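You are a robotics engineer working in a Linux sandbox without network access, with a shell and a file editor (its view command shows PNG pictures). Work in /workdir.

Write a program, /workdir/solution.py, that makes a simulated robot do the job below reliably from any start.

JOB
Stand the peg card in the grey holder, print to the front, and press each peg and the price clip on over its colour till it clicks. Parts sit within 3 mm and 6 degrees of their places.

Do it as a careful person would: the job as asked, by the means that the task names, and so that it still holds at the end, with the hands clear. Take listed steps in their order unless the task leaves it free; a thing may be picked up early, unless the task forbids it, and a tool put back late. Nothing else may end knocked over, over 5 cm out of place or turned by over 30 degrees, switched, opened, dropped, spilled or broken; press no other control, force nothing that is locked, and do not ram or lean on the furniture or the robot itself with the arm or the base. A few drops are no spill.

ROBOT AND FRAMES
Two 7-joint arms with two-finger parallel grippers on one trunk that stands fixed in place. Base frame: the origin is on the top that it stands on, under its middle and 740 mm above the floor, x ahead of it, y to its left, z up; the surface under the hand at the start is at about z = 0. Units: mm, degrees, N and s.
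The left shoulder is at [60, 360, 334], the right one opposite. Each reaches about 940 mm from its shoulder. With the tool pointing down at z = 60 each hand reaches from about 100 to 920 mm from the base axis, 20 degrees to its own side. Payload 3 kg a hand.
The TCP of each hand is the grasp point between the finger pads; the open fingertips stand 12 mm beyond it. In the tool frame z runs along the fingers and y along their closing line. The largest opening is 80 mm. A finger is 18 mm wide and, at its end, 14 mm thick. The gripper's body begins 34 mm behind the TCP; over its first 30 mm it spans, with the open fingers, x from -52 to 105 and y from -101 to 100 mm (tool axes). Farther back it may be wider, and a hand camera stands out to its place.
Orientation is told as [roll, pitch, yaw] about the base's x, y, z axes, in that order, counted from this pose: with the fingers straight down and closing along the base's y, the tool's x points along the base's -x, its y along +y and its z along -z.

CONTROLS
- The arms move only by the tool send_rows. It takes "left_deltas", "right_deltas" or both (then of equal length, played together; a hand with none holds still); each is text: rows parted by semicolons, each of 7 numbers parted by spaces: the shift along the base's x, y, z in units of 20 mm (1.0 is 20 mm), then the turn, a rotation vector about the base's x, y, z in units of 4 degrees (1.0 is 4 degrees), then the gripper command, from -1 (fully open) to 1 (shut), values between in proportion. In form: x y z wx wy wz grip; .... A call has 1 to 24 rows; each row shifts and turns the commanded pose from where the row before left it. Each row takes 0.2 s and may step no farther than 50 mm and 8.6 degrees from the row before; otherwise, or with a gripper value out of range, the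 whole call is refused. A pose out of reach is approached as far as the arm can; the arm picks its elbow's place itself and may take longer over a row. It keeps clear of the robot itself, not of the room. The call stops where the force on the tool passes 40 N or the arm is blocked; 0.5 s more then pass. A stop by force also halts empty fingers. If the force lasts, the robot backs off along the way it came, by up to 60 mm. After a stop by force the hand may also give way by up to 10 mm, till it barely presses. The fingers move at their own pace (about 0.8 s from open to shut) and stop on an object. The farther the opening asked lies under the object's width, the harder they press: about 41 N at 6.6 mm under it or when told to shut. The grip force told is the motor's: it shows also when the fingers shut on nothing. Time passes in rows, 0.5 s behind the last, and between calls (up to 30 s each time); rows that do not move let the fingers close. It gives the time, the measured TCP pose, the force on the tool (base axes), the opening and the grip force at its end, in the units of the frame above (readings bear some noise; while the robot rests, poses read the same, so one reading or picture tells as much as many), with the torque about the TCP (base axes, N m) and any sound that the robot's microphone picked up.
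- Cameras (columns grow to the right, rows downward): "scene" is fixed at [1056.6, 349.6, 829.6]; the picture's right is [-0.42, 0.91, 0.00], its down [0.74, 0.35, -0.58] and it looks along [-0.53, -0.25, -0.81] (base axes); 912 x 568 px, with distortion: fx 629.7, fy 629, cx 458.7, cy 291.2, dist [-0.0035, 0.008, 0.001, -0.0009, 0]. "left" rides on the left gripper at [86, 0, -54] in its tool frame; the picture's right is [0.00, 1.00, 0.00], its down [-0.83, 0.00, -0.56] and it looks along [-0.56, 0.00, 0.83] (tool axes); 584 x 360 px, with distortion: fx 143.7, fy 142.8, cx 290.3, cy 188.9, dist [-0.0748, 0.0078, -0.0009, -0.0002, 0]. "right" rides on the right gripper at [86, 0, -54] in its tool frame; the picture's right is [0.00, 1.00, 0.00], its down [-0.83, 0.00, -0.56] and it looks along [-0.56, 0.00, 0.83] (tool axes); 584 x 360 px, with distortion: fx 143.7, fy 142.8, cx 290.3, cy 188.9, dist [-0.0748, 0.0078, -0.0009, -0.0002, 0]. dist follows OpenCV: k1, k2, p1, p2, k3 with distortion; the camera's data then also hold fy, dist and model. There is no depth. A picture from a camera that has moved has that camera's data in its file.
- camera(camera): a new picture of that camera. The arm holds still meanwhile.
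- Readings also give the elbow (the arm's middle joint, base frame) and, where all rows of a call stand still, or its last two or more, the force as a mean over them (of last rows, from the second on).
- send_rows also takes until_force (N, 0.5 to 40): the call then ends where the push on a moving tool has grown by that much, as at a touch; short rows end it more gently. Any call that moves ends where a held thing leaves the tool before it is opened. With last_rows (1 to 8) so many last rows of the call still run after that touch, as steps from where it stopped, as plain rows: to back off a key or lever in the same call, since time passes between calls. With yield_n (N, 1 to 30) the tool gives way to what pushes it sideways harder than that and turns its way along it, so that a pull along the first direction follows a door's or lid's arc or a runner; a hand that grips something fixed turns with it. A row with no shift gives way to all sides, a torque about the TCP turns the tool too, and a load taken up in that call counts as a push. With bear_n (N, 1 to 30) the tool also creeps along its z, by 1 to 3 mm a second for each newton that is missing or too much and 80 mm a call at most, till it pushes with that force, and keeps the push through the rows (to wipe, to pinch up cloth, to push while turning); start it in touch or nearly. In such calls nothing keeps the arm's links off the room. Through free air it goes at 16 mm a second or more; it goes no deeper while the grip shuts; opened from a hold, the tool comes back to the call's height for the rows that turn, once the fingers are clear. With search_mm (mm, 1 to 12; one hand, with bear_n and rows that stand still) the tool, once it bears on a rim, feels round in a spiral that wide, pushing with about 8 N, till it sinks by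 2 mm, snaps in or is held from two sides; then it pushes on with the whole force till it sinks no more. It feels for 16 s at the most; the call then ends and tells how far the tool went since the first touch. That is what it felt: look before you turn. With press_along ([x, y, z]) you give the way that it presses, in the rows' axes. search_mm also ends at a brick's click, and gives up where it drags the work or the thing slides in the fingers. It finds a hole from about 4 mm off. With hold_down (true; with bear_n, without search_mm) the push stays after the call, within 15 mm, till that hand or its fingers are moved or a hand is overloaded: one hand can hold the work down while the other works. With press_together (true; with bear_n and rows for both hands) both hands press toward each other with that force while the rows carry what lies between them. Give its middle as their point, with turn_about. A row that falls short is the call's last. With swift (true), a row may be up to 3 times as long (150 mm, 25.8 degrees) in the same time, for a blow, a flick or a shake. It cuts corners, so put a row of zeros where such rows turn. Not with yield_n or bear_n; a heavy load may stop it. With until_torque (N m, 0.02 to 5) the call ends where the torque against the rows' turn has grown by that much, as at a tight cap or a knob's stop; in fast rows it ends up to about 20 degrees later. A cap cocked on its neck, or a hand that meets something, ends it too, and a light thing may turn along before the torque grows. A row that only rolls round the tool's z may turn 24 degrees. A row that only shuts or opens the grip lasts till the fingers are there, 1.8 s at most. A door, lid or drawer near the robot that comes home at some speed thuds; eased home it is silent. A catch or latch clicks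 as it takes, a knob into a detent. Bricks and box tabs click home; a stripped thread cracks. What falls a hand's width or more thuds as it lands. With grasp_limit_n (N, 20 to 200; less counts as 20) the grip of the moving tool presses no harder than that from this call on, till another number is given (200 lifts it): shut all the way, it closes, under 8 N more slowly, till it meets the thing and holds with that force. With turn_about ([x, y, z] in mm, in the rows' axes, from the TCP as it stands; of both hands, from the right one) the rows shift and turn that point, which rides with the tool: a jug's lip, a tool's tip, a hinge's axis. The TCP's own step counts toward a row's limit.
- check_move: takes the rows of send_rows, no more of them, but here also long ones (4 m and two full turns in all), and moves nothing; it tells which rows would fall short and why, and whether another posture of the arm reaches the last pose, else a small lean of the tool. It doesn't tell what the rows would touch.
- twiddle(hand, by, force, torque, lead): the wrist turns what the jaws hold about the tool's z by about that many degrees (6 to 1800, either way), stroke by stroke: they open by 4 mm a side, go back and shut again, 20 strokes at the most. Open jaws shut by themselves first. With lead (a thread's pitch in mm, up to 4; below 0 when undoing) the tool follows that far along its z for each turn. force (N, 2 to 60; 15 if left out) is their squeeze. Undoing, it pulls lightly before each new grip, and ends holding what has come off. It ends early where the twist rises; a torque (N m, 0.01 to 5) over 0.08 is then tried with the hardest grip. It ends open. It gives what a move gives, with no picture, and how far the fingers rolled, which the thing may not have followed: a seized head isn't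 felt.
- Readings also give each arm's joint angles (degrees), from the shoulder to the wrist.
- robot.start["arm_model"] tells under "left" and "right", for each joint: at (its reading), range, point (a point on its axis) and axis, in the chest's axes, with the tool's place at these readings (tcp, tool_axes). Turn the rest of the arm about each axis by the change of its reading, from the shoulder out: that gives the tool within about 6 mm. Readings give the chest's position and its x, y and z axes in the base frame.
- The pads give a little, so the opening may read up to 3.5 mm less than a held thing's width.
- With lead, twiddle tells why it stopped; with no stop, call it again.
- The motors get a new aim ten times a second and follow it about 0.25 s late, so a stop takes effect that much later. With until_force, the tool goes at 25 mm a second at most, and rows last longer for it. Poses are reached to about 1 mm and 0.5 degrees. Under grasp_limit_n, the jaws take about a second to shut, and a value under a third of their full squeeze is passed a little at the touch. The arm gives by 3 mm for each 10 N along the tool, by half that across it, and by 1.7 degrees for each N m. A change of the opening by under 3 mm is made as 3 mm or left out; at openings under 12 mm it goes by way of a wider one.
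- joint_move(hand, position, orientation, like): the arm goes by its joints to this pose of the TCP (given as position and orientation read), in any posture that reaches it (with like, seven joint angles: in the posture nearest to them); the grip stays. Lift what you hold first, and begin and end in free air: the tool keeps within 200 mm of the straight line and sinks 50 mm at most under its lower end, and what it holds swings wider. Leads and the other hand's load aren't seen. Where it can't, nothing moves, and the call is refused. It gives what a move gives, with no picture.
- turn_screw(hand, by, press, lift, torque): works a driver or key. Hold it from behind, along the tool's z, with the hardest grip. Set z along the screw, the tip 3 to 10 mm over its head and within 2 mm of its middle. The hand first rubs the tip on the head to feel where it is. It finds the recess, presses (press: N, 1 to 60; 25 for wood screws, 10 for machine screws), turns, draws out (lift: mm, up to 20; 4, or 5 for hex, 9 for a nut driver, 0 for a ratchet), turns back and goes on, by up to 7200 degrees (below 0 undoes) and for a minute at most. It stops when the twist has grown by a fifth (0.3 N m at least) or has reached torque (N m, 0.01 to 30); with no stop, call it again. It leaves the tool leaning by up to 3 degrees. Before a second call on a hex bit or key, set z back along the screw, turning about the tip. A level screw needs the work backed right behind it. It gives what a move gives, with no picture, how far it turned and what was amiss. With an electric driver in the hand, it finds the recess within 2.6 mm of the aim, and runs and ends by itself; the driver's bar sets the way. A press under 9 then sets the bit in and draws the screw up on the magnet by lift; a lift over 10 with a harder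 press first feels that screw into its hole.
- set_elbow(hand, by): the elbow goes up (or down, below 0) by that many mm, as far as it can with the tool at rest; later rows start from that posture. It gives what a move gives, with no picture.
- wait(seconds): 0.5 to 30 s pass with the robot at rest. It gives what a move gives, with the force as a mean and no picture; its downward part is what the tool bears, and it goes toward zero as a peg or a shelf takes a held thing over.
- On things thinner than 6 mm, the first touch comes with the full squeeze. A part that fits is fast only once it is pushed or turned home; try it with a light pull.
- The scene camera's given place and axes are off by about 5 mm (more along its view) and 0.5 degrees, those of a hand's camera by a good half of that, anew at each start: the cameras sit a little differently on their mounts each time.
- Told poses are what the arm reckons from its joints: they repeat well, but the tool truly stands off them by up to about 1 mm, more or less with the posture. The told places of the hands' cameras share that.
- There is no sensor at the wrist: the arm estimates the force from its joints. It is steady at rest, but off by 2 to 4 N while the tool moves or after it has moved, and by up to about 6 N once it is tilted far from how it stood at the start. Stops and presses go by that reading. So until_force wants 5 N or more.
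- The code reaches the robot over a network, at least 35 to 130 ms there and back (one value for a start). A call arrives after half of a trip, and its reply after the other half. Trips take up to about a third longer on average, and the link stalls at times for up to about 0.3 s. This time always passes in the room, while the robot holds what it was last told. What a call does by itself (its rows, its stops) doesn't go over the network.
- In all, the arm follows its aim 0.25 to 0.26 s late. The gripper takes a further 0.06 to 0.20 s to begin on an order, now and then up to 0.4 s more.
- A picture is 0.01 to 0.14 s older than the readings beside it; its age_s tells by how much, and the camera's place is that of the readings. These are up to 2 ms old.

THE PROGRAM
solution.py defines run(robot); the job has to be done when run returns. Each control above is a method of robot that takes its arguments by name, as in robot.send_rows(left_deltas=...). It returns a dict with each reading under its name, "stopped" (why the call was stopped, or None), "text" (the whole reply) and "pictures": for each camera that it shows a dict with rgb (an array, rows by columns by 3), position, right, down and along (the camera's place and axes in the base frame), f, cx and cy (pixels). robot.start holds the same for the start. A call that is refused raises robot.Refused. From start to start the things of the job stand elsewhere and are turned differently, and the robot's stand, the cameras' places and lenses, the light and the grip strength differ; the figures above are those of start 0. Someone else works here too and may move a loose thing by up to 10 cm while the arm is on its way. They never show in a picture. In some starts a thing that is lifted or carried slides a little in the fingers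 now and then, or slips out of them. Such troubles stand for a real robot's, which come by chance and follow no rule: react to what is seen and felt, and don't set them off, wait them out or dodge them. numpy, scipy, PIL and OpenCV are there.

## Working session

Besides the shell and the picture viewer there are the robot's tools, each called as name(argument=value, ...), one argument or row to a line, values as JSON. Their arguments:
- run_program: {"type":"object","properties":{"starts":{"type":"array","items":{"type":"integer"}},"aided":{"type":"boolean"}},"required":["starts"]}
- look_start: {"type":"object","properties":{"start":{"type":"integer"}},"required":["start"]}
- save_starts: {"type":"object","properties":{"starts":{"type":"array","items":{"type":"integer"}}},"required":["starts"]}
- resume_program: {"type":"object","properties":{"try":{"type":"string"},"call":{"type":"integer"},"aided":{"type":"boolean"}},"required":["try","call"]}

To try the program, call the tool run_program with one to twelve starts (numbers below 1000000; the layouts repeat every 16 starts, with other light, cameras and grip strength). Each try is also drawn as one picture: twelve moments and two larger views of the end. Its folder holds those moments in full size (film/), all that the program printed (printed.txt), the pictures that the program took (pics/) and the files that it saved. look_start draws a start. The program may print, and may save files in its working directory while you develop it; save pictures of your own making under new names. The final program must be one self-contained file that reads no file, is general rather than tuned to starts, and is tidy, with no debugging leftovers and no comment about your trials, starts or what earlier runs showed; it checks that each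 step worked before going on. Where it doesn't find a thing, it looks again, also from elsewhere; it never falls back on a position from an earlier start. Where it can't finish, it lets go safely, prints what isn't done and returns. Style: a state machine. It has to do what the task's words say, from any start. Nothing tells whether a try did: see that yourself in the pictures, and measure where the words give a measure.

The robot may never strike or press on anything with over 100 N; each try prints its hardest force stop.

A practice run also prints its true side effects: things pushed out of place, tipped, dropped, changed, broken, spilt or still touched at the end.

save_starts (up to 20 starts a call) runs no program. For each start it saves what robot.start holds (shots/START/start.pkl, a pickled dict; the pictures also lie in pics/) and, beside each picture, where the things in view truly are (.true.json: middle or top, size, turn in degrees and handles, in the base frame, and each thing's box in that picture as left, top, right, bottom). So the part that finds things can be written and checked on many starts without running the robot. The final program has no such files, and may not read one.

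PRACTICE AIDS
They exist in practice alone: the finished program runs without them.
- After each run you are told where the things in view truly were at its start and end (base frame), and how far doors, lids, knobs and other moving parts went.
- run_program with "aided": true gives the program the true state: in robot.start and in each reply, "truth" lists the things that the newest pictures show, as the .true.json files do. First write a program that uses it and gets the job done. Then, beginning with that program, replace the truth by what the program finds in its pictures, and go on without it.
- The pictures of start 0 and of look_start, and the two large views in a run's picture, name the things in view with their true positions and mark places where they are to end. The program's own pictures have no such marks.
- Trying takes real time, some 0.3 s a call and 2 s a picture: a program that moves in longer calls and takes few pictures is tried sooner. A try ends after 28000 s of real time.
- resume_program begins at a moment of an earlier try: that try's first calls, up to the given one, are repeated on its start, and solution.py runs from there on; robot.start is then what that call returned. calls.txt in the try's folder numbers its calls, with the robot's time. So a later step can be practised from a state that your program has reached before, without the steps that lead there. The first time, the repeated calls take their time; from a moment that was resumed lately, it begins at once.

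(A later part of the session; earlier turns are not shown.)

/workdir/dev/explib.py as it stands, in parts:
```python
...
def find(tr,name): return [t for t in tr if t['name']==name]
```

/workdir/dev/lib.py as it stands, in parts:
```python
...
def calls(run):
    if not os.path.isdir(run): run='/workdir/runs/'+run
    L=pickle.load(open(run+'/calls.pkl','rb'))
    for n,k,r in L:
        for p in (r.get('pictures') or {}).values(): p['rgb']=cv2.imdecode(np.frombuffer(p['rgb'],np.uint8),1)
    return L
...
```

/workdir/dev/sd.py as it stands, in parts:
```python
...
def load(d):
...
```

run_program(
  starts=[1601,1602,3206,3208,3212,3214,3207,3209],
)

```text
start 1601: the program ran to its end; ended at 518 s after 439 calls; force stops 0; side effects: none; picture: runs/021_start1601/film.png
truly, at the start (base frame, mm): peg card middle [526.0, 59.0, 65.0], turned 5.0 degrees; red peg middle [288.0, -172.0, 46.0], turned 5.0 degrees; yellow peg middle [109.0, -187.0, 46.0], turned 5.0 degrees; green peg middle [732.0, -201.0, 46.0], turned -26.0 degrees; blue peg middle [667.0, -169.0, 46.0], turned -26.0 degrees; red peg middle [764.0, -217.0, 46.0], turned -26.0 degrees; yellow peg middle [216.0, -178.0, 46.0], turned 5.0 degrees; green peg middle [145.0, -184.0, 46.0], turned 5.0 degrees; blue peg middle [635.0, -153.0, 46.0], turned -26.0 degrees; red peg middle [700.0, -185.0, 46.0], turned -26.0 degrees; yellow peg middle [181.0, -181.0, 46.0], turned 5.0 degrees; green peg middle [796.0, -233.0, 46.0], turned -26.0 degrees; blue peg middle [252.0, -175.0, 46.0], turned 5.0 degrees; price clip middle [826.0, 39.0, 38.0], turned 4.0 degrees; leaflet middle [575.0, 236.0, 133.0], turned -7.0 degrees; card rest middle [526.0, 59.0, 14.0], turned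 5.0 degrees
truly, at the end (base frame, mm): peg card middle [501.0, -50.0, 63.0], turned 0.0 degrees; red peg middle [368.0, -50.0, 109.0], turned 0.0 degrees; yellow peg middle [555.0, -49.0, 109.0], turned 0.0 degrees; green peg middle [409.0, -50.0, 109.0], turned 0.0 degrees; blue peg middle [429.0, -50.0, 109.0], turned 0.0 degrees; red peg middle [451.0, -50.0, 109.0], turned 0.0 degrees; yellow peg middle [388.0, -50.0, 109.0], turned 0.0 degrees; green peg middle [577.0, -49.0, 109.0], turned 0.0 degrees; blue peg middle [597.0, -49.0, 109.0], turned 0.0 degrees; red peg middle [535.0, -49.0, 109.0], turned 0.0 degrees; yellow peg middle [472.0, -50.0, 109.0], turned 0.0 degrees; green peg middle [493.0, -50.0, 109.0], turned 0.0 degrees; blue peg middle [514.0, -50.0, 109.0], turned 0.0 degrees; price clip middle [629.0, -49.0, 117.0], turned 0.0 degrees; leaflet middle [575.0, 236.0, 133.0], turned -7.0 degrees

start 1602: the program ran to its end; ended at 792 s after 1104 calls; force stops 0; side effects: none; picture: runs/021_start1602/film.png
truly, at the start (base frame, mm): peg card middle [482.0, -21.0, 65.0], turned 0.0 degrees; red peg middle [339.0, -255.0, 46.0], turned 28.0 degrees; yellow peg middle [181.0, -341.0, 46.0], turned 28.0 degrees; green peg middle [618.0, -201.0, 46.0], turned 5.0 degrees; blue peg middle [547.0, -207.0, 46.0], turned 5.0 degrees; red peg middle [654.0, -197.0, 46.0], turned 5.0 degrees; yellow peg middle [276.0, -289.0, 46.0], turned 28.0 degrees; green peg middle [212.0, -324.0, 46.0], turned 28.0 degrees; blue peg middle [511.0, -211.0, 46.0], turned 5.0 degrees; red peg middle [582.0, -204.0, 46.0], turned 5.0 degrees; yellow peg middle [244.0, -307.0, 46.0], turned 28.0 degrees; green peg middle [690.0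, -194.0, 46.0], turned 5.0 degrees; blue peg middle [307.0, -272.0, 46.0], turned 28.0 degrees; price clip middle [706.0, -105.0, 38.0], turned 26.0 degrees; leaflet middle [508.0, 187.0, 133.0], turned 10.0 degrees; card rest middle [482.0, -21.0, 14.0], turned 0.0 degrees
truly, at the end (base frame, mm): peg card middle [451.0, -100.0, 63.0], turned 0.0 degrees; red peg middle [318.0, -100.0, 109.0], turned 0.0 degrees; yellow peg middle [181.0, -341.0, 46.0], turned 28.0 degrees; green peg middle [528.0, -100.0, 109.0], turned 0.0 degrees; blue peg middle [549.0, -99.0, 109.0], turned 0.0 degrees; red peg middle [402.0, -100.0, 109.0], turned 0.0 degrees; yellow peg middle [422.0, -100.0, 109.0], turned 0.0 degrees; green peg middle [444.0, -100.0, 109.0], turned 1.0 degrees; blue peg middle [380.0, -100.0, 109.0], turned 0.0 degrees; red peg middle [486.0, -100.0, 109.0], turned -180.0 degrees; yellow peg middle [338.0, -100.0, 109.0], turned -1.0 degrees; green peg middle [360.0, -100.0, 109.0], turned 0.0 degrees; blue peg middle [465.0, -100.0, 109.0], turned 0.0 degrees; price clip middle [579.0, -100.0, 117.0], turned 0.0 degrees; leaflet middle [508.0, 187.0, 133.0], turned 10.0 degrees
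examine: no yellow part is in sight
examine: no yellow part is in sight
examine: no yellow part is in sight
examine: no yellow part is in sight
Not done: no yellow part sits clicked and straight over bar 10.

start 3206: the program ran to its end; ended at 484 s after 421 calls; force stops 0; side effects: none; picture: runs/021_start3206/film.png
truly, at the start (base frame, mm): peg card middle [476.0, 40.0, 65.0], turned 1.0 degrees; red peg middle [402.0, -269.0, 46.0], turned -4.0 degrees; yellow peg middle [223.0, -256.0, 46.0], turned -4.0 degrees; green peg middle [709.0, -145.0, 46.0], turned -11.0 degrees; blue peg middle [639.0, -131.0, 46.0], turned -11.0 degrees; red peg middle [745.0, -152.0, 46.0], turned -11.0 degrees; yellow peg middle [330.0, -264.0, 46.0], turned -4.0 degrees; green peg middle [258.0, -258.0, 46.0], turned -4.0 degrees; blue peg middle [603.0, -124.0, 46.0], turned -11.0 degrees; red peg middle [674.0, -138.0, 46.0], turned -11.0 degrees; yellow peg middle [294.0, -261.0, 46.0], turned -4.0 degrees; green peg middle [780.0, -159.0, 46.0], turned -11.0 degrees; blue peg middle [366.0, -266.0, 46.0], turned -4.0 degrees; price clip middle [754.0, 18.0, 38.0], turned -10.0 degrees; leaflet middle [545.0, 321.0, 133.0], turned -1.0 degrees; clip rail middle [754.0, 18.0, 15.0], turned -10.0 degrees
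truly, at the end (base frame, mm): peg card middle [500.0, -50.0, 63.0], turned 0.0 degrees; red peg middle [365.0, -50.0, 109.0], turned 0.0 degrees; yellow peg middle [555.0, -50.0, 109.0], turned 0.0 degrees; green peg middle [491.0, -50.0, 109.0], turned 0.0 degrees; blue peg middle [512.0, -50.0, 109.0], turned 1.0 degrees; red peg middle [533.0, -50.0, 109.0], turned 0.0 degrees; yellow peg middle [386.0, -50.0, 109.0], turned 0.0 degrees; green peg middle [408.0, -50.0, 109.0], turned 0.0 degrees; blue peg middle [597.0, -50.0, 109.0], turned 0.0 degrees; red peg middle [449.0, -50.0, 109.0], turned 1.0 degrees; yellow peg middle [471.0, -50.0, 109.0], turned 0.0 degrees; green peg middle [576.0, -50.0, 109.0], turned 0.0 degrees; blue peg middle [428.0, -50.0, 109.0], turned 0.0 degrees; price clip middle [628.0, -50.0, 117.0], turned 0.0 degrees; leaflet middle [545.0, 321.0, 133.0], turned -1.0 degrees

start 3208: the program ran to its end; ended at 604 s after 512 calls; force stops 0; side effects: none; picture: runs/021_start3208/film.png
truly, at the start (base frame, mm): peg card middle [578.0, 8.0, 65.0], turned -1.0 degrees; red peg middle [331.0, -298.0, 46.0], turned -32.0 degrees; yellow peg middle [178.0, -203.0, 46.0], turned -32.0 degrees; green peg middle [675.0, -194.0, 46.0], turned -7.0 degrees; blue peg middle [603.0, -186.0, 46.0], turned -7.0 degrees; red peg middle [710.0, -198.0, 46.0], turned -7.0 degrees; yellow peg middle [270.0, -260.0, 46.0], turned -32.0 degrees; green peg middle [209.0, -222.0, 46.0], turned -32.0 degrees; blue peg middle [567.0, -181.0, 46.0], turned -7.0 degrees; red peg middle [639.0, -190.0, 46.0], turned -7.0 degrees; yellow peg middle [240.0, -241.0, 46.0], turned -32.0 degrees; green peg middle [746.0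, -202.0, 46.0], turned -7.0 degrees; blue peg middle [301.0, -279.0, 46.0], turned -32.0 degrees; price clip middle [788.0, 6.0, 38.0], turned -28.0 degrees; card rest middle [578.0, 8.0, 14.0], turned -1.0 degrees; clip rail middle [788.0, 6.0, 15.0], turned -28.0 degrees
truly, at the end (base frame, mm): peg card middle [500.0, -100.0, 63.0], turned 0.0 degrees; red peg middle [449.0, -100.0, 109.0], turned 0.0 degrees; yellow peg middle [554.0, -100.0, 109.0], turned 0.0 degrees; green peg middle [407.0, -100.0, 109.0], turned 1.0 degrees; blue peg middle [513.0, -100.0, 109.0], turned -180.0 degrees; red peg middle [365.0, -100.0, 109.0], turned 0.0 degrees; yellow peg middle [386.0, -100.0, 109.0], turned 0.0 degrees; green peg middle [575.0, -100.0, 109.0], turned 0.0 degrees; blue peg middle [597.0, -100.0, 109.0], turned 0.0 degrees; red peg middle [533.0, -100.0, 109.0], turned 0.0 degrees; yellow peg middle [469.0, -100.0, 110.0], turned 0.0 degrees; green peg middle [491.0, -100.0, 109.0], turned 0.0 degrees; blue peg middle [428.0, -100.0, 109.0], turned 0.0 degrees; price clip middle [628.0, -100.0, 117.0], turned 0.0 degrees; leaflet middle [391.0, 170.0, 133.0], turned -5.0 degrees

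start 3212: the program ran to its end; ended at 508 s after 444 calls; force stops 0; side effects: none; picture: runs/021_start3212/film.png
truly, at the start (base frame, mm): peg card middle [446.0, 35.0, 65.0], turned -5.0 degrees; red peg middle [333.0, -142.0, 46.0], turned 19.0 degrees; yellow peg middle [162.0, -200.0, 46.0], turned 19.0 degrees; green peg middle [691.0, -198.0, 46.0], turned -31.0 degrees; blue peg middle [629.0, -162.0, 46.0], turned -31.0 degrees; red peg middle [722.0, -217.0, 46.0], turned -31.0 degrees; yellow peg middle [265.0, -165.0, 46.0], turned 19.0 degrees; green peg middle [196.0, -188.0, 46.0], turned 19.0 degrees; blue peg middle [598.0, -144.0, 46.0], turned -31.0 degrees; red peg middle [660.0, -180.0, 46.0], turned -31.0 degrees; yellow peg middle [230.0, -177.0, 46.0], turned 19.0 degrees; green peg middle [753.0, -235.0, 46.0], turned -31.0 degrees; blue peg middle [299.0, -154.0, 46.0], turned 19.0 degrees; price clip middle [679.0, -57.0, 38.0], turned 15.0 degrees; card rest middle [446.0, 35.0, 14.0], turned -5.0 degrees; clip rail middle [679.0, -57.0, 15.0], turned 15.0 degrees
truly, at the end (base frame, mm): peg card middle [401.0, -50.0, 63.0], turned 0.0 degrees; red peg middle [434.0, -50.0, 109.0], turned 0.0 degrees; yellow peg middle [371.0, -50.0, 109.0], turned 0.0 degrees; green peg middle [308.0, -50.0, 109.0], turned 0.0 degrees; blue peg middle [413.0, -50.0, 109.0], turned -1.0 degrees; red peg middle [350.0, -50.0, 109.0], turned 0.0 degrees; yellow peg middle [287.0, -50.0, 109.0], turned 0.0 degrees; green peg middle [476.0, -50.0, 109.0], turned -1.0 degrees; blue peg middle [329.0, -50.0, 109.0], turned 0.0 degrees; red peg middle [267.0, -50.0, 109.0], turned 0.0 degrees; yellow peg middle [455.0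, -50.0, 109.0], turned 0.0 degrees; green peg middle [393.0, -50.0, 109.0], turned 0.0 degrees; blue peg middle [497.0, -50.0, 109.0], turned 0.0 degrees; price clip middle [529.0, -50.0, 117.0], turned 0.0 degrees; leaflet middle [444.0, 339.0, 133.0], turned -6.0 degrees

start 3214: the program ran to its end; ended at 524 s after 425 calls; force stops 0; side effects: none; picture: runs/021_start3214/film.png
truly, at the start (base frame, mm): peg card middle [600.0, -18.0, 65.0], turned -176.0 degrees; red peg middle [619.0, 160.0, 46.0], turned -151.0 degrees; yellow peg middle [777.0, 246.0, 46.0], turned -151.0 degrees; green peg middle [240.0, 236.0, 46.0], turned 142.0 degrees; blue peg middle [297.0, 192.0, 46.0], turned 142.0 degrees; red peg middle [211.0, 258.0, 46.0], turned 142.0 degrees; yellow peg middle [682.0, 194.0, 46.0], turned -151.0 degrees; green peg middle [746.0, 229.0, 46.0], turned -151.0 degrees; blue peg middle [325.0, 170.0, 46.0], turned 142.0 degrees; red peg middle [268.0, 214.0, 46.0], turned 142.0 degrees; yellow peg middle [714.0, 212.0, 46.0], turned -151.0 degrees; green peg middle [183.0, 280.0, 46.0], turned 142.0 degrees; blue peg middle [651.0, 177.0, 46.0], turned -151.0 degrees; price clip middle [229.0, 78.0, 38.0], turned 171.0 degrees; card rest middle [600.0, -18.0, 14.0], turned -176.0 degrees; peg rail middle [698.0, 203.0, 15.0], turned -151.0 degrees
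truly, at the end (base frame, mm): peg card middle [501.0, 50.0, 63.0], turned -180.0 degrees; red peg middle [466.0, 50.0, 109.0], turned -180.0 degrees; yellow peg middle [613.0, 50.0, 109.0], turned -180.0 degrees; green peg middle [592.0, 50.0, 109.0], turned -180.0 degrees; blue peg middle [571.0, 50.0, 109.0], turned -179.0 degrees; red peg middle [551.0, 50.0, 109.0], turned -180.0 degrees; yellow peg middle [445.0, 50.0, 109.0], turned -180.0 degrees; green peg middle [508.0, 50.0, 109.0], turned -180.0 degrees; blue peg middle [404.0, 50.0, 109.0], turned 180.0 degrees; red peg middle [634.0, 50.0, 109.0], turned -180.0 degrees; yellow peg middle [529.0, 50.0, 109.0], turned -180.0 degrees; green peg middle [424.0, 50.0, 109.0], turned 0.0 degrees; blue peg middle [487.0, 50.0, 109.0], turned 180.0 degrees; price clip middle [373.0, 50.0, 117.0], turned -180.0 degrees; leaflet middle [373.0, -209.0, 133.0], turned 173.0 degrees

start 3207: the program ran to its end; ended at 474 s after 417 calls; force stops 0; side effects: none; picture: runs/021_start3207/film.png
truly, at the start (base frame, mm): peg card middle [587.0, 38.0, 65.0], turned 1.0 degrees; red peg middle [310.0, -135.0, 46.0], turned 22.0 degrees; yellow peg middle [143.0, -203.0, 46.0], turned 22.0 degrees; green peg middle [690.0, -196.0, 46.0], turned 6.0 degrees; blue peg middle [618.0, -204.0, 46.0], turned 6.0 degrees; red peg middle [726.0, -192.0, 46.0], turned 6.0 degrees; yellow peg middle [243.0, -162.0, 46.0], turned 22.0 degrees; green peg middle [176.0, -189.0, 46.0], turned 22.0 degrees; blue peg middle [582.0, -208.0, 46.0], turned 6.0 degrees; red peg middle [654.0, -200.0, 46.0], turned 6.0 degrees; yellow peg middle [210.0, -176.0, 46.0], turned 22.0 degrees; green peg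 middle [761.0, -188.0, 46.0], turned 6.0 degrees; blue peg middle [276.0, -149.0, 46.0], turned 22.0 degrees; price clip middle [755.0, -95.0, 38.0], turned -7.0 degrees; leaflet middle [508.0, 210.0, 133.0], turned -8.0 degrees; card rest middle [587.0, 38.0, 14.0], turned 1.0 degrees
truly, at the end (base frame, mm): peg card middle [500.0, -50.0, 63.0], turned 0.0 degrees; red peg middle [450.0, -50.0, 109.0], turned 0.0 degrees; yellow peg middle [555.0, -50.0, 109.0], turned 0.0 degrees; green peg middle [409.0, -50.0, 109.0], turned 0.0 degrees; blue peg middle [597.0, -50.0, 109.0], turned 0.0 degrees; red peg middle [367.0, -50.0, 109.0], turned 0.0 degrees; yellow peg middle [471.0, -50.0, 109.0], turned 0.0 degrees; green peg middle [576.0, -50.0, 109.0], turned 0.0 degrees; blue peg middle [513.0, -50.0, 109.0], turned 0.0 degrees; red peg middle [534.0, -50.0, 109.0], turned -1.0 degrees; yellow peg middle [387.0, -50.0, 109.0], turned -1.0 degrees; green peg middle [493.0, -50.0, 109.0], turned 0.0 degrees; blue peg middle [429.0, -50.0, 109.0], turned 0.0 degrees; price clip middle [628.0, -50.0, 117.0], turned 0.0 degrees; leaflet middle [508.0, 210.0, 133.0], turned -8.0 degrees

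start 3209: the program ran to its end; ended at 536 s after 446 calls; force stops 0; side effects: none; picture: runs/021_start3209/film.png
truly, at the start (base frame, mm): peg card middle [445.0, 74.0, 65.0], turned 2.0 degrees; red peg middle [331.0, -204.0, 46.0], turned -15.0 degrees; yellow peg middle [156.0, -158.0, 46.0], turned -15.0 degrees; green peg middle [733.0, -148.0, 46.0], turned 12.0 degrees; blue peg middle [662.0, -163.0, 46.0], turned 12.0 degrees; red peg middle [768.0, -141.0, 46.0], turned 12.0 degrees; yellow peg middle [261.0, -185.0, 46.0], turned -15.0 degrees; green peg middle [191.0, -167.0, 46.0], turned -15.0 degrees; blue peg middle [627.0, -171.0, 46.0], turned 12.0 degrees; red peg middle [697.0, -156.0, 46.0], turned 12.0 degrees; yellow peg middle [226.0, -176.0, 46.0], turned -15.0 degrees; green peg middle [803.0, -133.0, 46.0], turned 12.0 degrees; blue peg middle [296.0, -194.0, 46.0], turned -15.0 degrees; price clip middle [704.0, 13.0, 38.0], turned -15.0 degrees; leaflet middle [536.0, 273.0, 133.0], turned -4.0 degrees; clip rail middle [704.0, 13.0, 15.0], turned -15.0 degrees
truly, at the end (base frame, mm): peg card middle [401.0, -50.0, 63.0], turned 0.0 degrees; red peg middle [267.0, -50.0, 109.0], turned 0.0 degrees; yellow peg middle [456.0, -50.0, 109.0], turned 0.0 degrees; green peg middle [309.0, -50.0, 109.0], turned 0.0 degrees; blue peg middle [498.0, -50.0, 109.0], turned 0.0 degrees; red peg middle [435.0, -50.0, 109.0], turned 0.0 degrees; yellow peg middle [287.0, -50.0, 109.0], turned 0.0 degrees; green peg middle [477.0, -50.0, 109.0], turned 0.0 degrees; blue peg middle [414.0, -50.0, 109.0], turned 0.0 degrees; red peg middle [351.0, -50.0, 109.0], turned 0.0 degrees; yellow peg middle [371.0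, -50.0, 109.0], turned 0.0 degrees; green peg middle [394.0, -50.0, 109.0], turned 0.0 degrees; blue peg middle [330.0, -50.0, 109.0], turned 0.0 degrees; price clip middle [529.0, -50.0, 117.0], turned 0.0 degrees; leaflet middle [536.0, 273.0, 133.0], turned -4.0 degrees
```

```bash
cd /workdir && python dev/rep.py 021; grep -n "STATE" runs/021_start1602/notes.txt | sed -n 30,75p | tr '\n' ';'; ls -d runs/*start1602 runs/*start2 runs/*start18 runs/*start100002
```

```text
021_start1601 L1 calls 439 surv 1 regrip 0 clicked 13 sup 0.81 worst [1.1 0.6 0.8 0.4 1.2 0.2] leansup 0.69 [('', -0.09)]
021_start1602 L2 calls 1104 surv 5 regrip 2 clicked 12 sup 0.81 worst [0.8 0.7 9.4 0.4 0.8 0.2] leansup 0.72 [('', 0.06)]
     #751 TROUBLE no yellow part is in sight
     #859 TROUBLE no yellow part is in sight
     #967 TROUBLE no yellow part is in sight
     #1075 TROUBLE no yellow part is in sight
021_start3206 L6 calls 421 surv 1 regrip 1 clicked 13 sup 0.82 worst [0.8 0.4 0.5 0.6 1.1 0.2] leansup 0.79 [('', 0.13)]
021_start3207 L7 calls 417 surv 1 regrip 0 clicked 13 sup 0.81 worst [1.  0.6 0.6 0.4 1.4 0.3] leansup 0.79 [('', 0.4)]
021_start3208 L8 calls 512 surv 1 regrip 3 clicked 13 sup 0.79 worst [1.  0.3 1.2 0.6 1.1 0.4] leansup 0.82 [('', 0.04)]
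021_start3209 L9 calls 446 surv 1 regrip 0 clicked 13 sup 0.82 worst [0.8 0.4 0.4 0.4 1.  0.4] leansup 0.82 [('', 0.55)]
021_start3212 L12 calls 444 surv 1 regrip 2 clicked 13 sup 0.81 worst [0.7 0.4 0.7 0.4 0.9 0.2] leansup 0.84 [('', 0.23)]
021_start3214 L14 calls 425 surv 1 regrip 0 clicked 13 sup 0.84 worst [1.1 0.5 0.7 0.4 1.8 0.3] leansup 0.79 [('', 0.42)]
288:STATE press_on 5;303:STATE take_part 5;319:STATE slide_on 6;328:STATE press_on 6;344:STATE take_part 6;353:STATE slide_on 7;362:STATE press_on 7;378:STATE take_part 7;387:STATE slide_on 8;397:STATE press_on 8;407:STATE regrip 8;420:STATE press_on 8;431:STATE take_part 8;521:STATE slide_on 10;530:STATE press_on 10;544:STATE take_part 10;634:STATE slide_on 11;643:STATE press_on 11;654:STATE regrip 11;667:STATE press_on 11;680:STATE take_part 11;770:STATE slide_on 12;779:STATE press_on 12;790:STATE take_part 12;872:STATE search 9;873:STATE examine 9;885:STATE examine 9;887:STATE recover 9;893:STATE survey 9;907:STATE take_part 9;989:STATE search 9;990:STATE examine 9;1002:STATE examine 9;1004:STATE recover 9;1010:STATE survey 9;1024:STATE take_part 9;1106:STATE search 9;1107:STATE examine 9;1119:STATE examine 9;1121:STATE recover 9;1127:STATE survey 9;1141:STATE take_part 9;1223:STATE search 9;1224:STATE examine 9;1236:STATE examine 9;1238:STATE recover 9;runs/005_start2
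runs/006_start2
runs/007_start2
runs/014_start2
runs/015_start18
runs/016_start100002
runs/019_start1602
runs/021_start1602
```

```bash
cd /workdir && sed -n 431,470p runs/021_start1602/notes.txt | cut -c1-230; python dev/rep.py 019; python dev/rep.py 016_start100002;  python dev/rep.py 015_start18
```

```text
STATE take_part 8
  #330 check every row is in reach
  #331 t385 r [477.5, -191.8, 419.8] [0.2, -0.1, 150.0] F [0.0, -1.3, -0.8] w 32.8 0.1   
  #332 t389 r [435.7, -301.2, 719.8] [0.0, -0.2, 8.9] F [-0.3, -0.6, -1.2] w 32.8 0.1 {'hand': 'right', 'position': [435.40821977987395, -301.2045967693074, 720.0], 'orientation': [0.0, 0.0, 8.916094681422168], 'like': [-8.9160946
  #333 check left hand would fall short: row 15, 16, 17, 18 (row 15: the arm would meet the other arm; short by 17.0 mm and 0.0 degrees; no clear posture
  #334 check left hand would fall short: row 16, 17, 18 (row 16: the arm would meet the other arm; short by 56.0 mm and 0.0 degrees; no clear posture rea
  #335 check left hand would fall short: row 15, 16, 17, 18 (row 15: the arm would meet the other arm; short by 51.0 mm and 0.0 degrees; no clear posture
  #336 check left hand would fall short: row 14, 15, 16, 17 (row 14: the arm would meet the other arm; short by 37.0 mm and 0.0 degrees; no clear posture
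  #337 check left hand would fall short: row 14, 15, 16, 17, 18 (row 14: the arm would meet the other arm; short by 8.0 mm and 0.0 degrees; no clear post
  #338 check left hand would fall short: row 16, 17, 18, 19 (row 16: the arm would meet the other arm; short by 37.0 mm and 0.0 degrees; no clear posture
  #339 check left hand would fall short: row 16, 17, 18 (row 16: the arm would meet the other arm; short by 52.0 mm and 0.0 degrees; no clear posture rea
  #340 check left hand would fall short: row 15, 16, 17 (row 15: the arm would meet the other arm; short by 55.0 mm and 0.0 degrees; no clear posture rea
  #341 check right hand would fall short: row 22, 24 (row 22: joint 4 at its end (1 is at the shoulder); short by 8.0 mm and 0.0 degrees; no clear postur
  #342 check right hand would fall short: row 20 (row 20: joint 4 at its end (1 is at the shoulder); short by 8.0 mm and 0.0 degrees; no clear posture re
  #343 check left hand would fall short: row 16, 17, 18 (row 16: the arm would meet the other arm; short by 27.0 mm and 0.0 degrees; no clear posture rea
  #344 check left hand would fall short: row 17, 18, 19 (row 17: the arm would meet the other arm; short by 26.0 mm and 0.0 degrees; no clear posture rea
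  #345 check left hand would fall short: row 14, 15, 16, 17, 18 (row 14: the arm would meet the other arm; short by 27.0 mm and 0.0 degrees; no clear pos
  #346 check left hand would fall short: row 13, 14, 15, 16, 17 (row 13: the arm would meet the other arm; short by 14.0 mm and 0.0 degrees; no clear pos
  #347 check left hand would fall short: row 14, 15, 16, 17, 18 (row 14: the arm would meet the other arm; short by 35.0 mm and 0.0 degrees; no clear pos
  #348 check left hand would fall short: row 15, 16, 17, 18, 19 (row 15: the arm would meet the other arm; short by 9.0 mm and 0.0 degrees; no clear post
  #349 check left hand would fall short: row 16, 17, 18 (row 16: the arm would meet the other arm; short by 27.0 mm and 0.0 degrees; no clear posture rea
  #350 check left hand would fall short: row 15, 16, 17 (row 15: the arm would meet the other arm; short by 35.0 mm and 0.0 degrees; no clear posture rea
  #351 check right hand would fall short: row 22, 24 (row 22: the arm would meet the robot's body; short by 6.0 mm and 0.0 degrees; no clear posture reac
  #352 check right hand would fall short: row 20, 22 (row 20: the arm would meet the robot's body; short by 4.0 mm and 0.0 degrees; no clear posture reac
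  #353 check left hand would fall short: row 16, 17, 18 (row 16: the arm would meet the robot's body; short by 8.0 mm and 0.0 degrees; no clear posture r
  #354 check left hand would fall short: row 17, 18, 19 (row 17: the arm would meet the robot's body; short by 8.0 mm and 0.0 degrees; no clear posture r
  #355 check left hand would fall short: row 14, 15, 16, 17, 18 (row 14: the arm would meet the other arm; short by 54.0 mm and 0.0 degrees; no clear pos
  #356 check left hand would fall short: row 13, 14, 15, 16, 17 (row 13: the arm would meet the other arm; short by 43.0 mm and 0.0 degrees; no clear pos
  #357 check left hand would fall short: row 14, 15, 16, 17, 18, 19 (row 14: the arm would meet the other arm; short by 9.0 mm and 0.0 degrees; no clear 
  #358 check left hand would fall short: row 16, 17, 18, 19, 20 (row 16: the arm would meet the other arm; short by 28.0 mm and 0.0 degrees; no clear pos
  #359 check left hand would fall short: row 16, 17, 18 (row 16: the arm would meet the other arm; short by 27.0 mm and 0.0 degrees; no clear posture rea
  #360 check left hand would fall short: row 15, 16, 17 (row 15: the arm would meet the other arm; short by 17.0 mm and 0.0 degrees; no clear posture rea
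  #361 check left hand would fall short: row 17, 18, 19 (row 17: the arm would meet the robot's body; short by 8.0 mm and 0.0 degrees; no clear posture r
  #362 check left hand would fall short: row 18, 19, 20 (row 18: the arm would meet the robot's body; short by 9.0 mm and 0.0 degrees; no clear posture r
  #363 check left hand would fall short: row 13, 14, 15, 16, 17, 18 (row 13: the arm would meet the other arm; short by 25.0 mm and 0.0 degrees; no clear
  #364 check left hand would fall short: row 12, 13, 14, 15, 16, 17 (row 12: the arm would meet the other arm; short by 12.0 mm and 0.0 degrees; no clear
  #365 check left hand would fall short: row 14, 15, 16, 17, 18, 19 (row 14: the arm would meet the other arm; short by 46.0 mm and 0.0 degrees; no clear
  #366 check left hand would fall short: row 16, 17, 18, 19, 20 (row 16: the arm would meet the other arm; short by 55.0 mm and 0.0 degrees; no clear pos
  #367 check left hand would fall short: row 16, 17, 18 (row 16: the arm would meet the other arm; short by 8.0 mm and 0.0 degrees; no clear posture reac
  #368 check left hand would fall short: row 15, 16, 17 (row 15: the arm would meet the other arm; short by 9.0 mm and 0.0 degrees; no clear posture reac
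019_start1600 L0 calls 424 surv 1 regrip 0 clicked 13 sup 0.83 worst [1.1 0.8 0.9 0.4 2.  0.2] leansup 0.76 [('', -0.08)]
     #353 inhand 1.0 [ 0.25  0.03 -1.43  0.03 -9.83  0.02] 2.0
019_start1601 L1 calls 133 surv 0 regrip 0 clicked 0  leansup 1 []
     #17 TROUBLE the holder or the card is not seen clearly
     #32 TROUBLE the holder or the card is not seen clearly
     #47 TROUBLE the holder or the card is not seen clearly
     #62 TROUBLE the holder or the card is not seen clearly
     #77 TROUBLE the holder or the card is not seen clearly
     #92 TROUBLE the holder or the card is not seen clearly
     #100 TROUBLE the left hand did not arrive: stopped in row 15 (left hand): the arm was blocked (forearm on something outside); the commanded pose is now the measured one
     #115 TROUBLE the holder or the card is not seen clearly
     #131 TROUBLE the holder or the card is not seen clearly
019_start1602 L2 calls 1171 surv 7 regrip 3 clicked 12 sup 0.83 worst [ 3.7  0.6  9.2  0.6 12.3  0.3] leansup 0.66 [('8', 0.35), ('', 0.44)]
     #294 TROUBLE the red peg is out of reach
     #728 TROUBLE no yellow part is in sight and in reach
     #825 TROUBLE no yellow part is in sight and in reach
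     #922 TROUBLE no yellow part is in sight and in reach
     #1019 TROUBLE no yellow part is in sight and in reach
     #1116 TROUBLE no yellow part is in sight and in reach
019_start1603 L3 calls 459 surv 1 regrip 4 clicked 13 sup 0.82 worst [0.8 0.8 0.6 0.6 2.2 0.3] leansup 0.8 [('', 0.47)]
019_start1604 L4 calls 404 surv 2 regrip 0 clicked 13 sup 0.83 worst [0.7 0.4 0.8 0.4 1.7 0.2] leansup 0.94 [('', 0.35)]
019_start1605 L5 calls 390 surv 1 regrip 0 clicked 13 sup 0.79 worst [0.9 0.5 0.7 0.3 1.3 0.2] leansup 0.83 [('', 0.45)]
019_start1606 L6 calls 512 surv 3 regrip 5 clicked 13 sup 0.80 worst [0.8 0.5 0.8 1.3 0.8 1. ] leansup 0.8 [('10', 0.21), ('10', 0.25), ('10', 0.42), ('6', 1.43), ('', 0.56)]
     #402 TROUBLE the green peg is out of reach
     #432 TROUBLE the green peg is out of reach
019_start1608 L8 calls 523 surv 2 regrip 4 clicked 13 sup 0.83 worst [0.9 0.7 0.5 1.1 1.5 0.6] leansup 0.8 [('9', 0.65), ('9', 0.56), ('', 0.15)]
     #469 TROUBLE the yellow peg is out of reach
019_start1611 L11 calls 415 surv 1 regrip 2 clicked 13 sup 0.82 worst [0.8 0.5 0.7 0.3 1.7 0.2] leansup 0.84 [('', 0.32)]
019_start1612 L12 calls 497 surv 3 regrip 3 clicked 13 sup 0.81 worst [1.1 0.9 0.7 0.4 1.5 0.4] leansup 0.69 [('11', 0.03), ('', 0.51)]
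     #379 inhand 1.0 [ 0.13  0.11 -3.72  0.17 -2.55 -0.  ] 2.0
     #392 TROUBLE the price clip is not where it was
019_start1613 L13 calls 442 surv 3 regrip 0 clicked 13 sup 0.83 worst [1.  0.5 1.1 0.3 1.6 0.2] leansup 0.82 [('', 0.77)]
     #28 TROUBLE the card is not seen in the hand
     #32 TROUBLE the left hand did not arrive: stopped in row 5 (left hand): the held thing left the tool; the commanded pose is now the measured one
019_start1614 L14 calls 420 surv 1 regrip 0 clicked 13 sup 0.80 worst [1.2 0.4 0.9 0.4 1.5 0.1] leansup 0.46 [('', 0.64)]
     #341 TROUBLE the left hand has no free way
     #347 inhand 0.78 [-0.    0.25  0.69  0.19  0.18  0.15] 0.0
016_start100002 L2 calls 801 surv 6 regrip 2 clicked 12 sup 0.84 worst [ 1.1  0.5 10.2  0.3  3.2  0.2] leansup 0.65 [('', 0.3)]
     #33 TROUBLE the card does not go into the holder
     #65 inhand 1.0 [-1.46  0.33  2.53  0.    0.85  0.  ] 1.26
     #162 inhand 1.0 [-1.37 -0.13  2.94  0.    0.21 -0.  ] 1.31
     #218 inhand 1.0 [  0.47  -0.     0.56  -0.   -13.05   0.  ] 3.05
     #436 inhand 1.0 [ 3.71  0.38 -2.79 -0.    1.55 -0.  ] 1.56
     #575 TROUBLE no yellow part is in sight and in reach
     #626 TROUBLE no yellow part is in sight and in reach
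     #675 TROUBLE no yellow part is in sight and in reach
     #724 TROUBLE no yellow part is in sight and in reach
     #775 TROUBLE no yellow part is in sight and in reach
015_start18 L2 calls 380 surv 2 regrip 0 clicked 0  leansup 1 []
     #298 TROUBLE skip the right hand did not arrive: out of reach
     #299 TROUBLE skip the right hand did not arrive: out of reach
     #327 TROUBLE skip the right hand did not arrive: out of reach
     #328 TROUBLE skip the right hand did not arrive: out of reach
     #358 TROUBLE skip the right hand did not arrive: out of reach
     #359 TROUBLE skip the right hand did not arrive: out of reach
     #359 TROUBLE no part is in sight
     #379 TROUBLE skip the right hand did not arrive: out of reach
     #380 TROUBLE skip the right hand did not arrive: out of reach
     #380 TROUBLE no part is in sight
```

```bash
cd /workdir && cat dev/lib.py dev/fake.py; python - <<'E'
import pickle
L=pickle.load(open('runs/021_start1602/calls.pkl','rb'))
import collections,re
for i in (341,342,351,352,333,353):
    print(i,L[i][2]['text'])
c=collections.Counter()
for i in range(333,415):
    if L[i][0]=='check_move':
        t=L[i][2]['text']; 
        c[(t[:5],re.sub(r'[\d.]+','N',t[t.find(': the' if ': the' in t else ': joint'):])[:200])]+=1
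for k,v in c.items(): print(v,k)
s=L[0][2]; print(s['chest position'],s['chest axes']); 
import json; print(json.dumps(s['arm_model'])[:2500])
E
```

```text
import glob,pickle,sys,time,os,json
_src=''.join(open(f).read() for f in sorted(glob.glob('/workdir/src/[1-9]*.py')))
open('/workdir/dev/all.py','w').write(_src)
def note(*a):
    if os.environ.get('V'): print(*a)
exec(compile(_src,'/workdir/dev/all.py','exec'))
np.set_printoptions(suppress=True,precision=2,linewidth=200)
def calls(run):
    if not os.path.isdir(run): run='/workdir/runs/'+run
    L=pickle.load(open(run+'/calls.pkl','rb'))
    for n,k,r in L:
        for p in (r.get('pictures') or {}).values(): p['rgb']=cv2.imdecode(np.frombuffer(p['rgb'],np.uint8),1)
    return L
def pictures(L,start=False):
    M={}; out=[]; R={}
    for i,(n,k,r) in enumerate(L):
        R.update(r)
        if n=='start' and not start: continue
        for c,p in (r.get('pictures') or {}).items():
            m=M.setdefault(c,np.zeros(6))
            P=Picture(p,m) if c=='scene' else Picture(p,m,pose(R[c+'_position'],*R[c+'_orientation'][::-1]),R[c+'_gripper_width'])
            P.cam=c; P.opening=R.get(c+'_gripper_width'); P.call=i; P.truth=r.get('truth'); out.append(P)
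    return out
def truths(L):
    T={}
    for n,k,r in L:
        for t in r.get('truth') or []: T[(t['name'],tuple(t['centre']))]=t
    return list(T.values())
def survey_run(s): return '/workdir/runs/%03d_start%d'%(7+s//8,s)
def overlay(P,things,k=2,crop=None,others=None,reach=2):
    im=cv2.resize(np.ascontiguousarray(P.rgb[...,::-1]).clip(0,255).astype(np.uint8),None,fx=k,fy=k,interpolation=cv2.INTER_CUBIC)
    for t in things:
        f=P.edges(t,others or things,reach)
        if f is None: continue
        for p,o,w in zip(P.project(f[0]),f[2],f[4]):
            cv2.circle(im,tuple(np.round(((p+.5)*k-.5)*16).astype(int).tolist()),16,(255,0,255) if abs(o)<1 and w>0 else (0,0,0),-1,cv2.LINE_AA,4)
    if crop is not None: im=im[crop[1]*k:crop[3]*k,crop[0]*k:crop[2]*k]
    return im
def tile(ims,cols,out='/workdir/dev/c1.png'):
    H=max(i.shape[0] for i in ims); W=max(i.shape[1] for i in ims)
    ims=[cv2.copyMakeBorder(i,0,H-i.shape[0],0,W-i.shape[1],0) for i in ims]
    while len(ims)%cols: ims.append(np.zeros_like(ims[0]))
    cv2.imwrite(out,np.vstack([np.hstack(ims[i:i+cols]) for i in range(0,len(ims),cols)]))
def err(t,tr,name,per=180,off=np.eye(4)):
    T=t.T@off
    c=min([q for q in tr if name in q['name']],key=lambda q:np.hypot(*(T[:2,3]-q['centre'][:2])))
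    d=apply(inverse(pose(c['centre'],c['yaw'])),T[:3,3]); return np.r_[d[:2],wrap(yaw_of(T)-c['yaw'],per)].round(1)
def cropat(P,pt,w=60,h=50,k=4,things=(),others=None):
    c=P.project(np.array([pt],float))[0].astype(int); H,W=P.rgb.shape[:2]
    x0=int(np.clip(c[0]-w,0,W-2*w)); y0=int(np.clip(c[1]-h,0,H-2*h))
    return overlay(P,list(things),k,(x0,y0,x0+2*w,y0+2*h),others)
def pics(run): return {p.call:p for p in pictures(calls(run))}
import re
def mounts(run):
    """call number -> mount after each survey"""
    out={}; last=0; cam=None
    for l in open('/workdir/runs/%s/notes.txt'%run):
        m=re.match(r'  #(\d+) camera (left|right)',l)
        if m: last,cam=int(m[1]),m[2]
        if l.startswith('survey'): out[last]=(cam,np.array(l.split('[')[1].split(']')[0].split(),float))
    return out
def calibrated_pics(run):
    P=pics(run); M=mounts(run)
    for c,p in P.items():
        ms=[m for k,(cam,m) in M.items() if cam==p.cam and k<=c+10]
        p.mount=ms[-1].copy() if ms else np.zeros(6)
    return P
from lib import *
class Fake:
    class Refused(Exception): pass
    start=pickle.load(open('/workdir/runs/020_start53/calls.pkl','rb'))[0][2]
def fakejob(sc):
    j=Job(Fake); j.scene=sc; j.planner=Planner(sc)
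    if sc.holder.T[1,1]>0: j.swap_arms()
    j.arm=j.front_arm; return j
341 right hand would fall short: row 22, 24 (row 22: joint 4 at its end (1 is at the shoulder); short by 8.0 mm and 0.0 degrees; no clear posture reaches the last pose from here; it does with the tool turned by [3.0, 26.0, -15.0] degrees about the base axes)
342 right hand would fall short: row 20 (row 20: joint 4 at its end (1 is at the shoulder); short by 8.0 mm and 0.0 degrees; no clear posture reaches the last pose from here; it does with the tool turned by [3.0, 26.0, -15.0] degrees about the base axes)
351 right hand would fall short: row 22, 24 (row 22: the arm would meet the robot's body; short by 6.0 mm and 0.0 degrees; no clear posture reaches the last pose from here; it does with the tool turned by [1.0, 25.0, -17.0] degrees about the base axes)
352 right hand would fall short: row 20, 22 (row 20: the arm would meet the robot's body; short by 4.0 mm and 0.0 degrees; no clear posture reaches the last pose from here; it does with the tool turned by [1.0, 25.0, -17.0] degrees about the base axes)
333 left hand would fall short: row 15, 16, 17, 18 (row 15: the arm would meet the other arm; short by 17.0 mm and 0.0 degrees; no clear posture reaches the last pose from here)
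353 left hand would fall short: row 16, 17, 18 (row 16: the arm would meet the robot's body; short by 8.0 mm and 0.0 degrees; no clear posture reaches the last pose from here)
66 ('left ', ': the arm would meet the other arm; short by N mm and N degrees; no clear posture reaches the last pose from here)')
2 ('right', ': joint N at its end (N is at the shoulder); short by N mm and N degrees; no clear posture reaches the last pose from here; it does with the tool turned by [N, N, -N] degrees about the base axes)')
2 ('right', ": the arm would meet the robot's body; short by N mm and N degrees; no clear posture reaches the last pose from here; it does with the tool turned by [N, N, -N] degrees about the base axes)")
8 ('left ', ": the arm would meet the robot's body; short by N mm and N degrees; no clear posture reaches the last pose from here)")
1 ('every', 'h')
[-0.0, -0.1, 333.9] [[1.0, 0.0004, 0.0], [-0.0004, 1.0, 0.0], [0.0, 0.0, 1.0]]
{"left": {"at": [26.35, 8.27, 4.29, 113.09, -0.71, 58.64, 31.02], "range": [[-164.0, 164.0], [-99.0, 99.0], [-164.0, 164.0], [6.0, 174.0], [-164.0, 164.0], [-33.0, 179.0], [-209.0, 119.0]], "point": [[60.0, 360.0, 0.0], [60.0, 360.0, 0.0], [100.7, 339.8, 312.8], [170.9, 298.2, 300.9], [489.5, 108.2, 171.7], [489.5, 108.2, 171.7], [565.0, 62.9, 64.8]], "axis": [[0.0, 0.0, -1.0], [0.4438, 0.8961, 0.0], [-0.1288, 0.0638, -0.9896], [0.509, 0.8607, -0.0108], [-0.7324, 0.4396, 0.5199], [0.5145, 0.8575, -0.0002], [-0.0003, 0.0004, 1.0]], "slides": [false, false, false, false, false, false, false], "tcp": [565.0, 62.8, -35.2], "tool_axes": [[-1.0, -0.0009, -0.0003], [-0.0009, 1.0, -0.0004], [0.0003, -0.0004, -1.0]]}, "right": {"at": [-10.69, -30.29, 4.13, 158.91, 2.65, 51.4, -8.83], "range": [[-164.0, 164.0], [-99.0, 99.0], [-164.0, 164.0], [6.0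, 174.0], [-164.0, 164.0], [-33.0, 179.0], [-209.0, 119.0]], "point": [[60.0, -360.0, 0.0], [60.0, -360.0, 0.0], [-96.6, -330.4, 272.9], [-25.7, -337.8, 314.4], [322.1, -387.6, 138.9], [322.1, -387.6, 138.9], [409.0, -401.1, 31.8]], "axis": [[0.0, 0.0, 1.0], [0.1854, 0.9827, 0.0], [-0.4956, 0.0935, 0.8635], [0.1238, 0.9916, -0.0363], [0.7718, -0.1193, -0.6246], [0.1526, 0.9883, -0.0002], [-0.0008, -0.0001, -1.0]], "slides": [false, false, false, false, false, false, false], "tcp": [408.9, -401.1, -68.2], "tool_axes": [[-1.0, -0.001, 0.0008], [-0.001, 1.0, -0.0001], [-0.0008, -0.0001, -1.0]]}}
```

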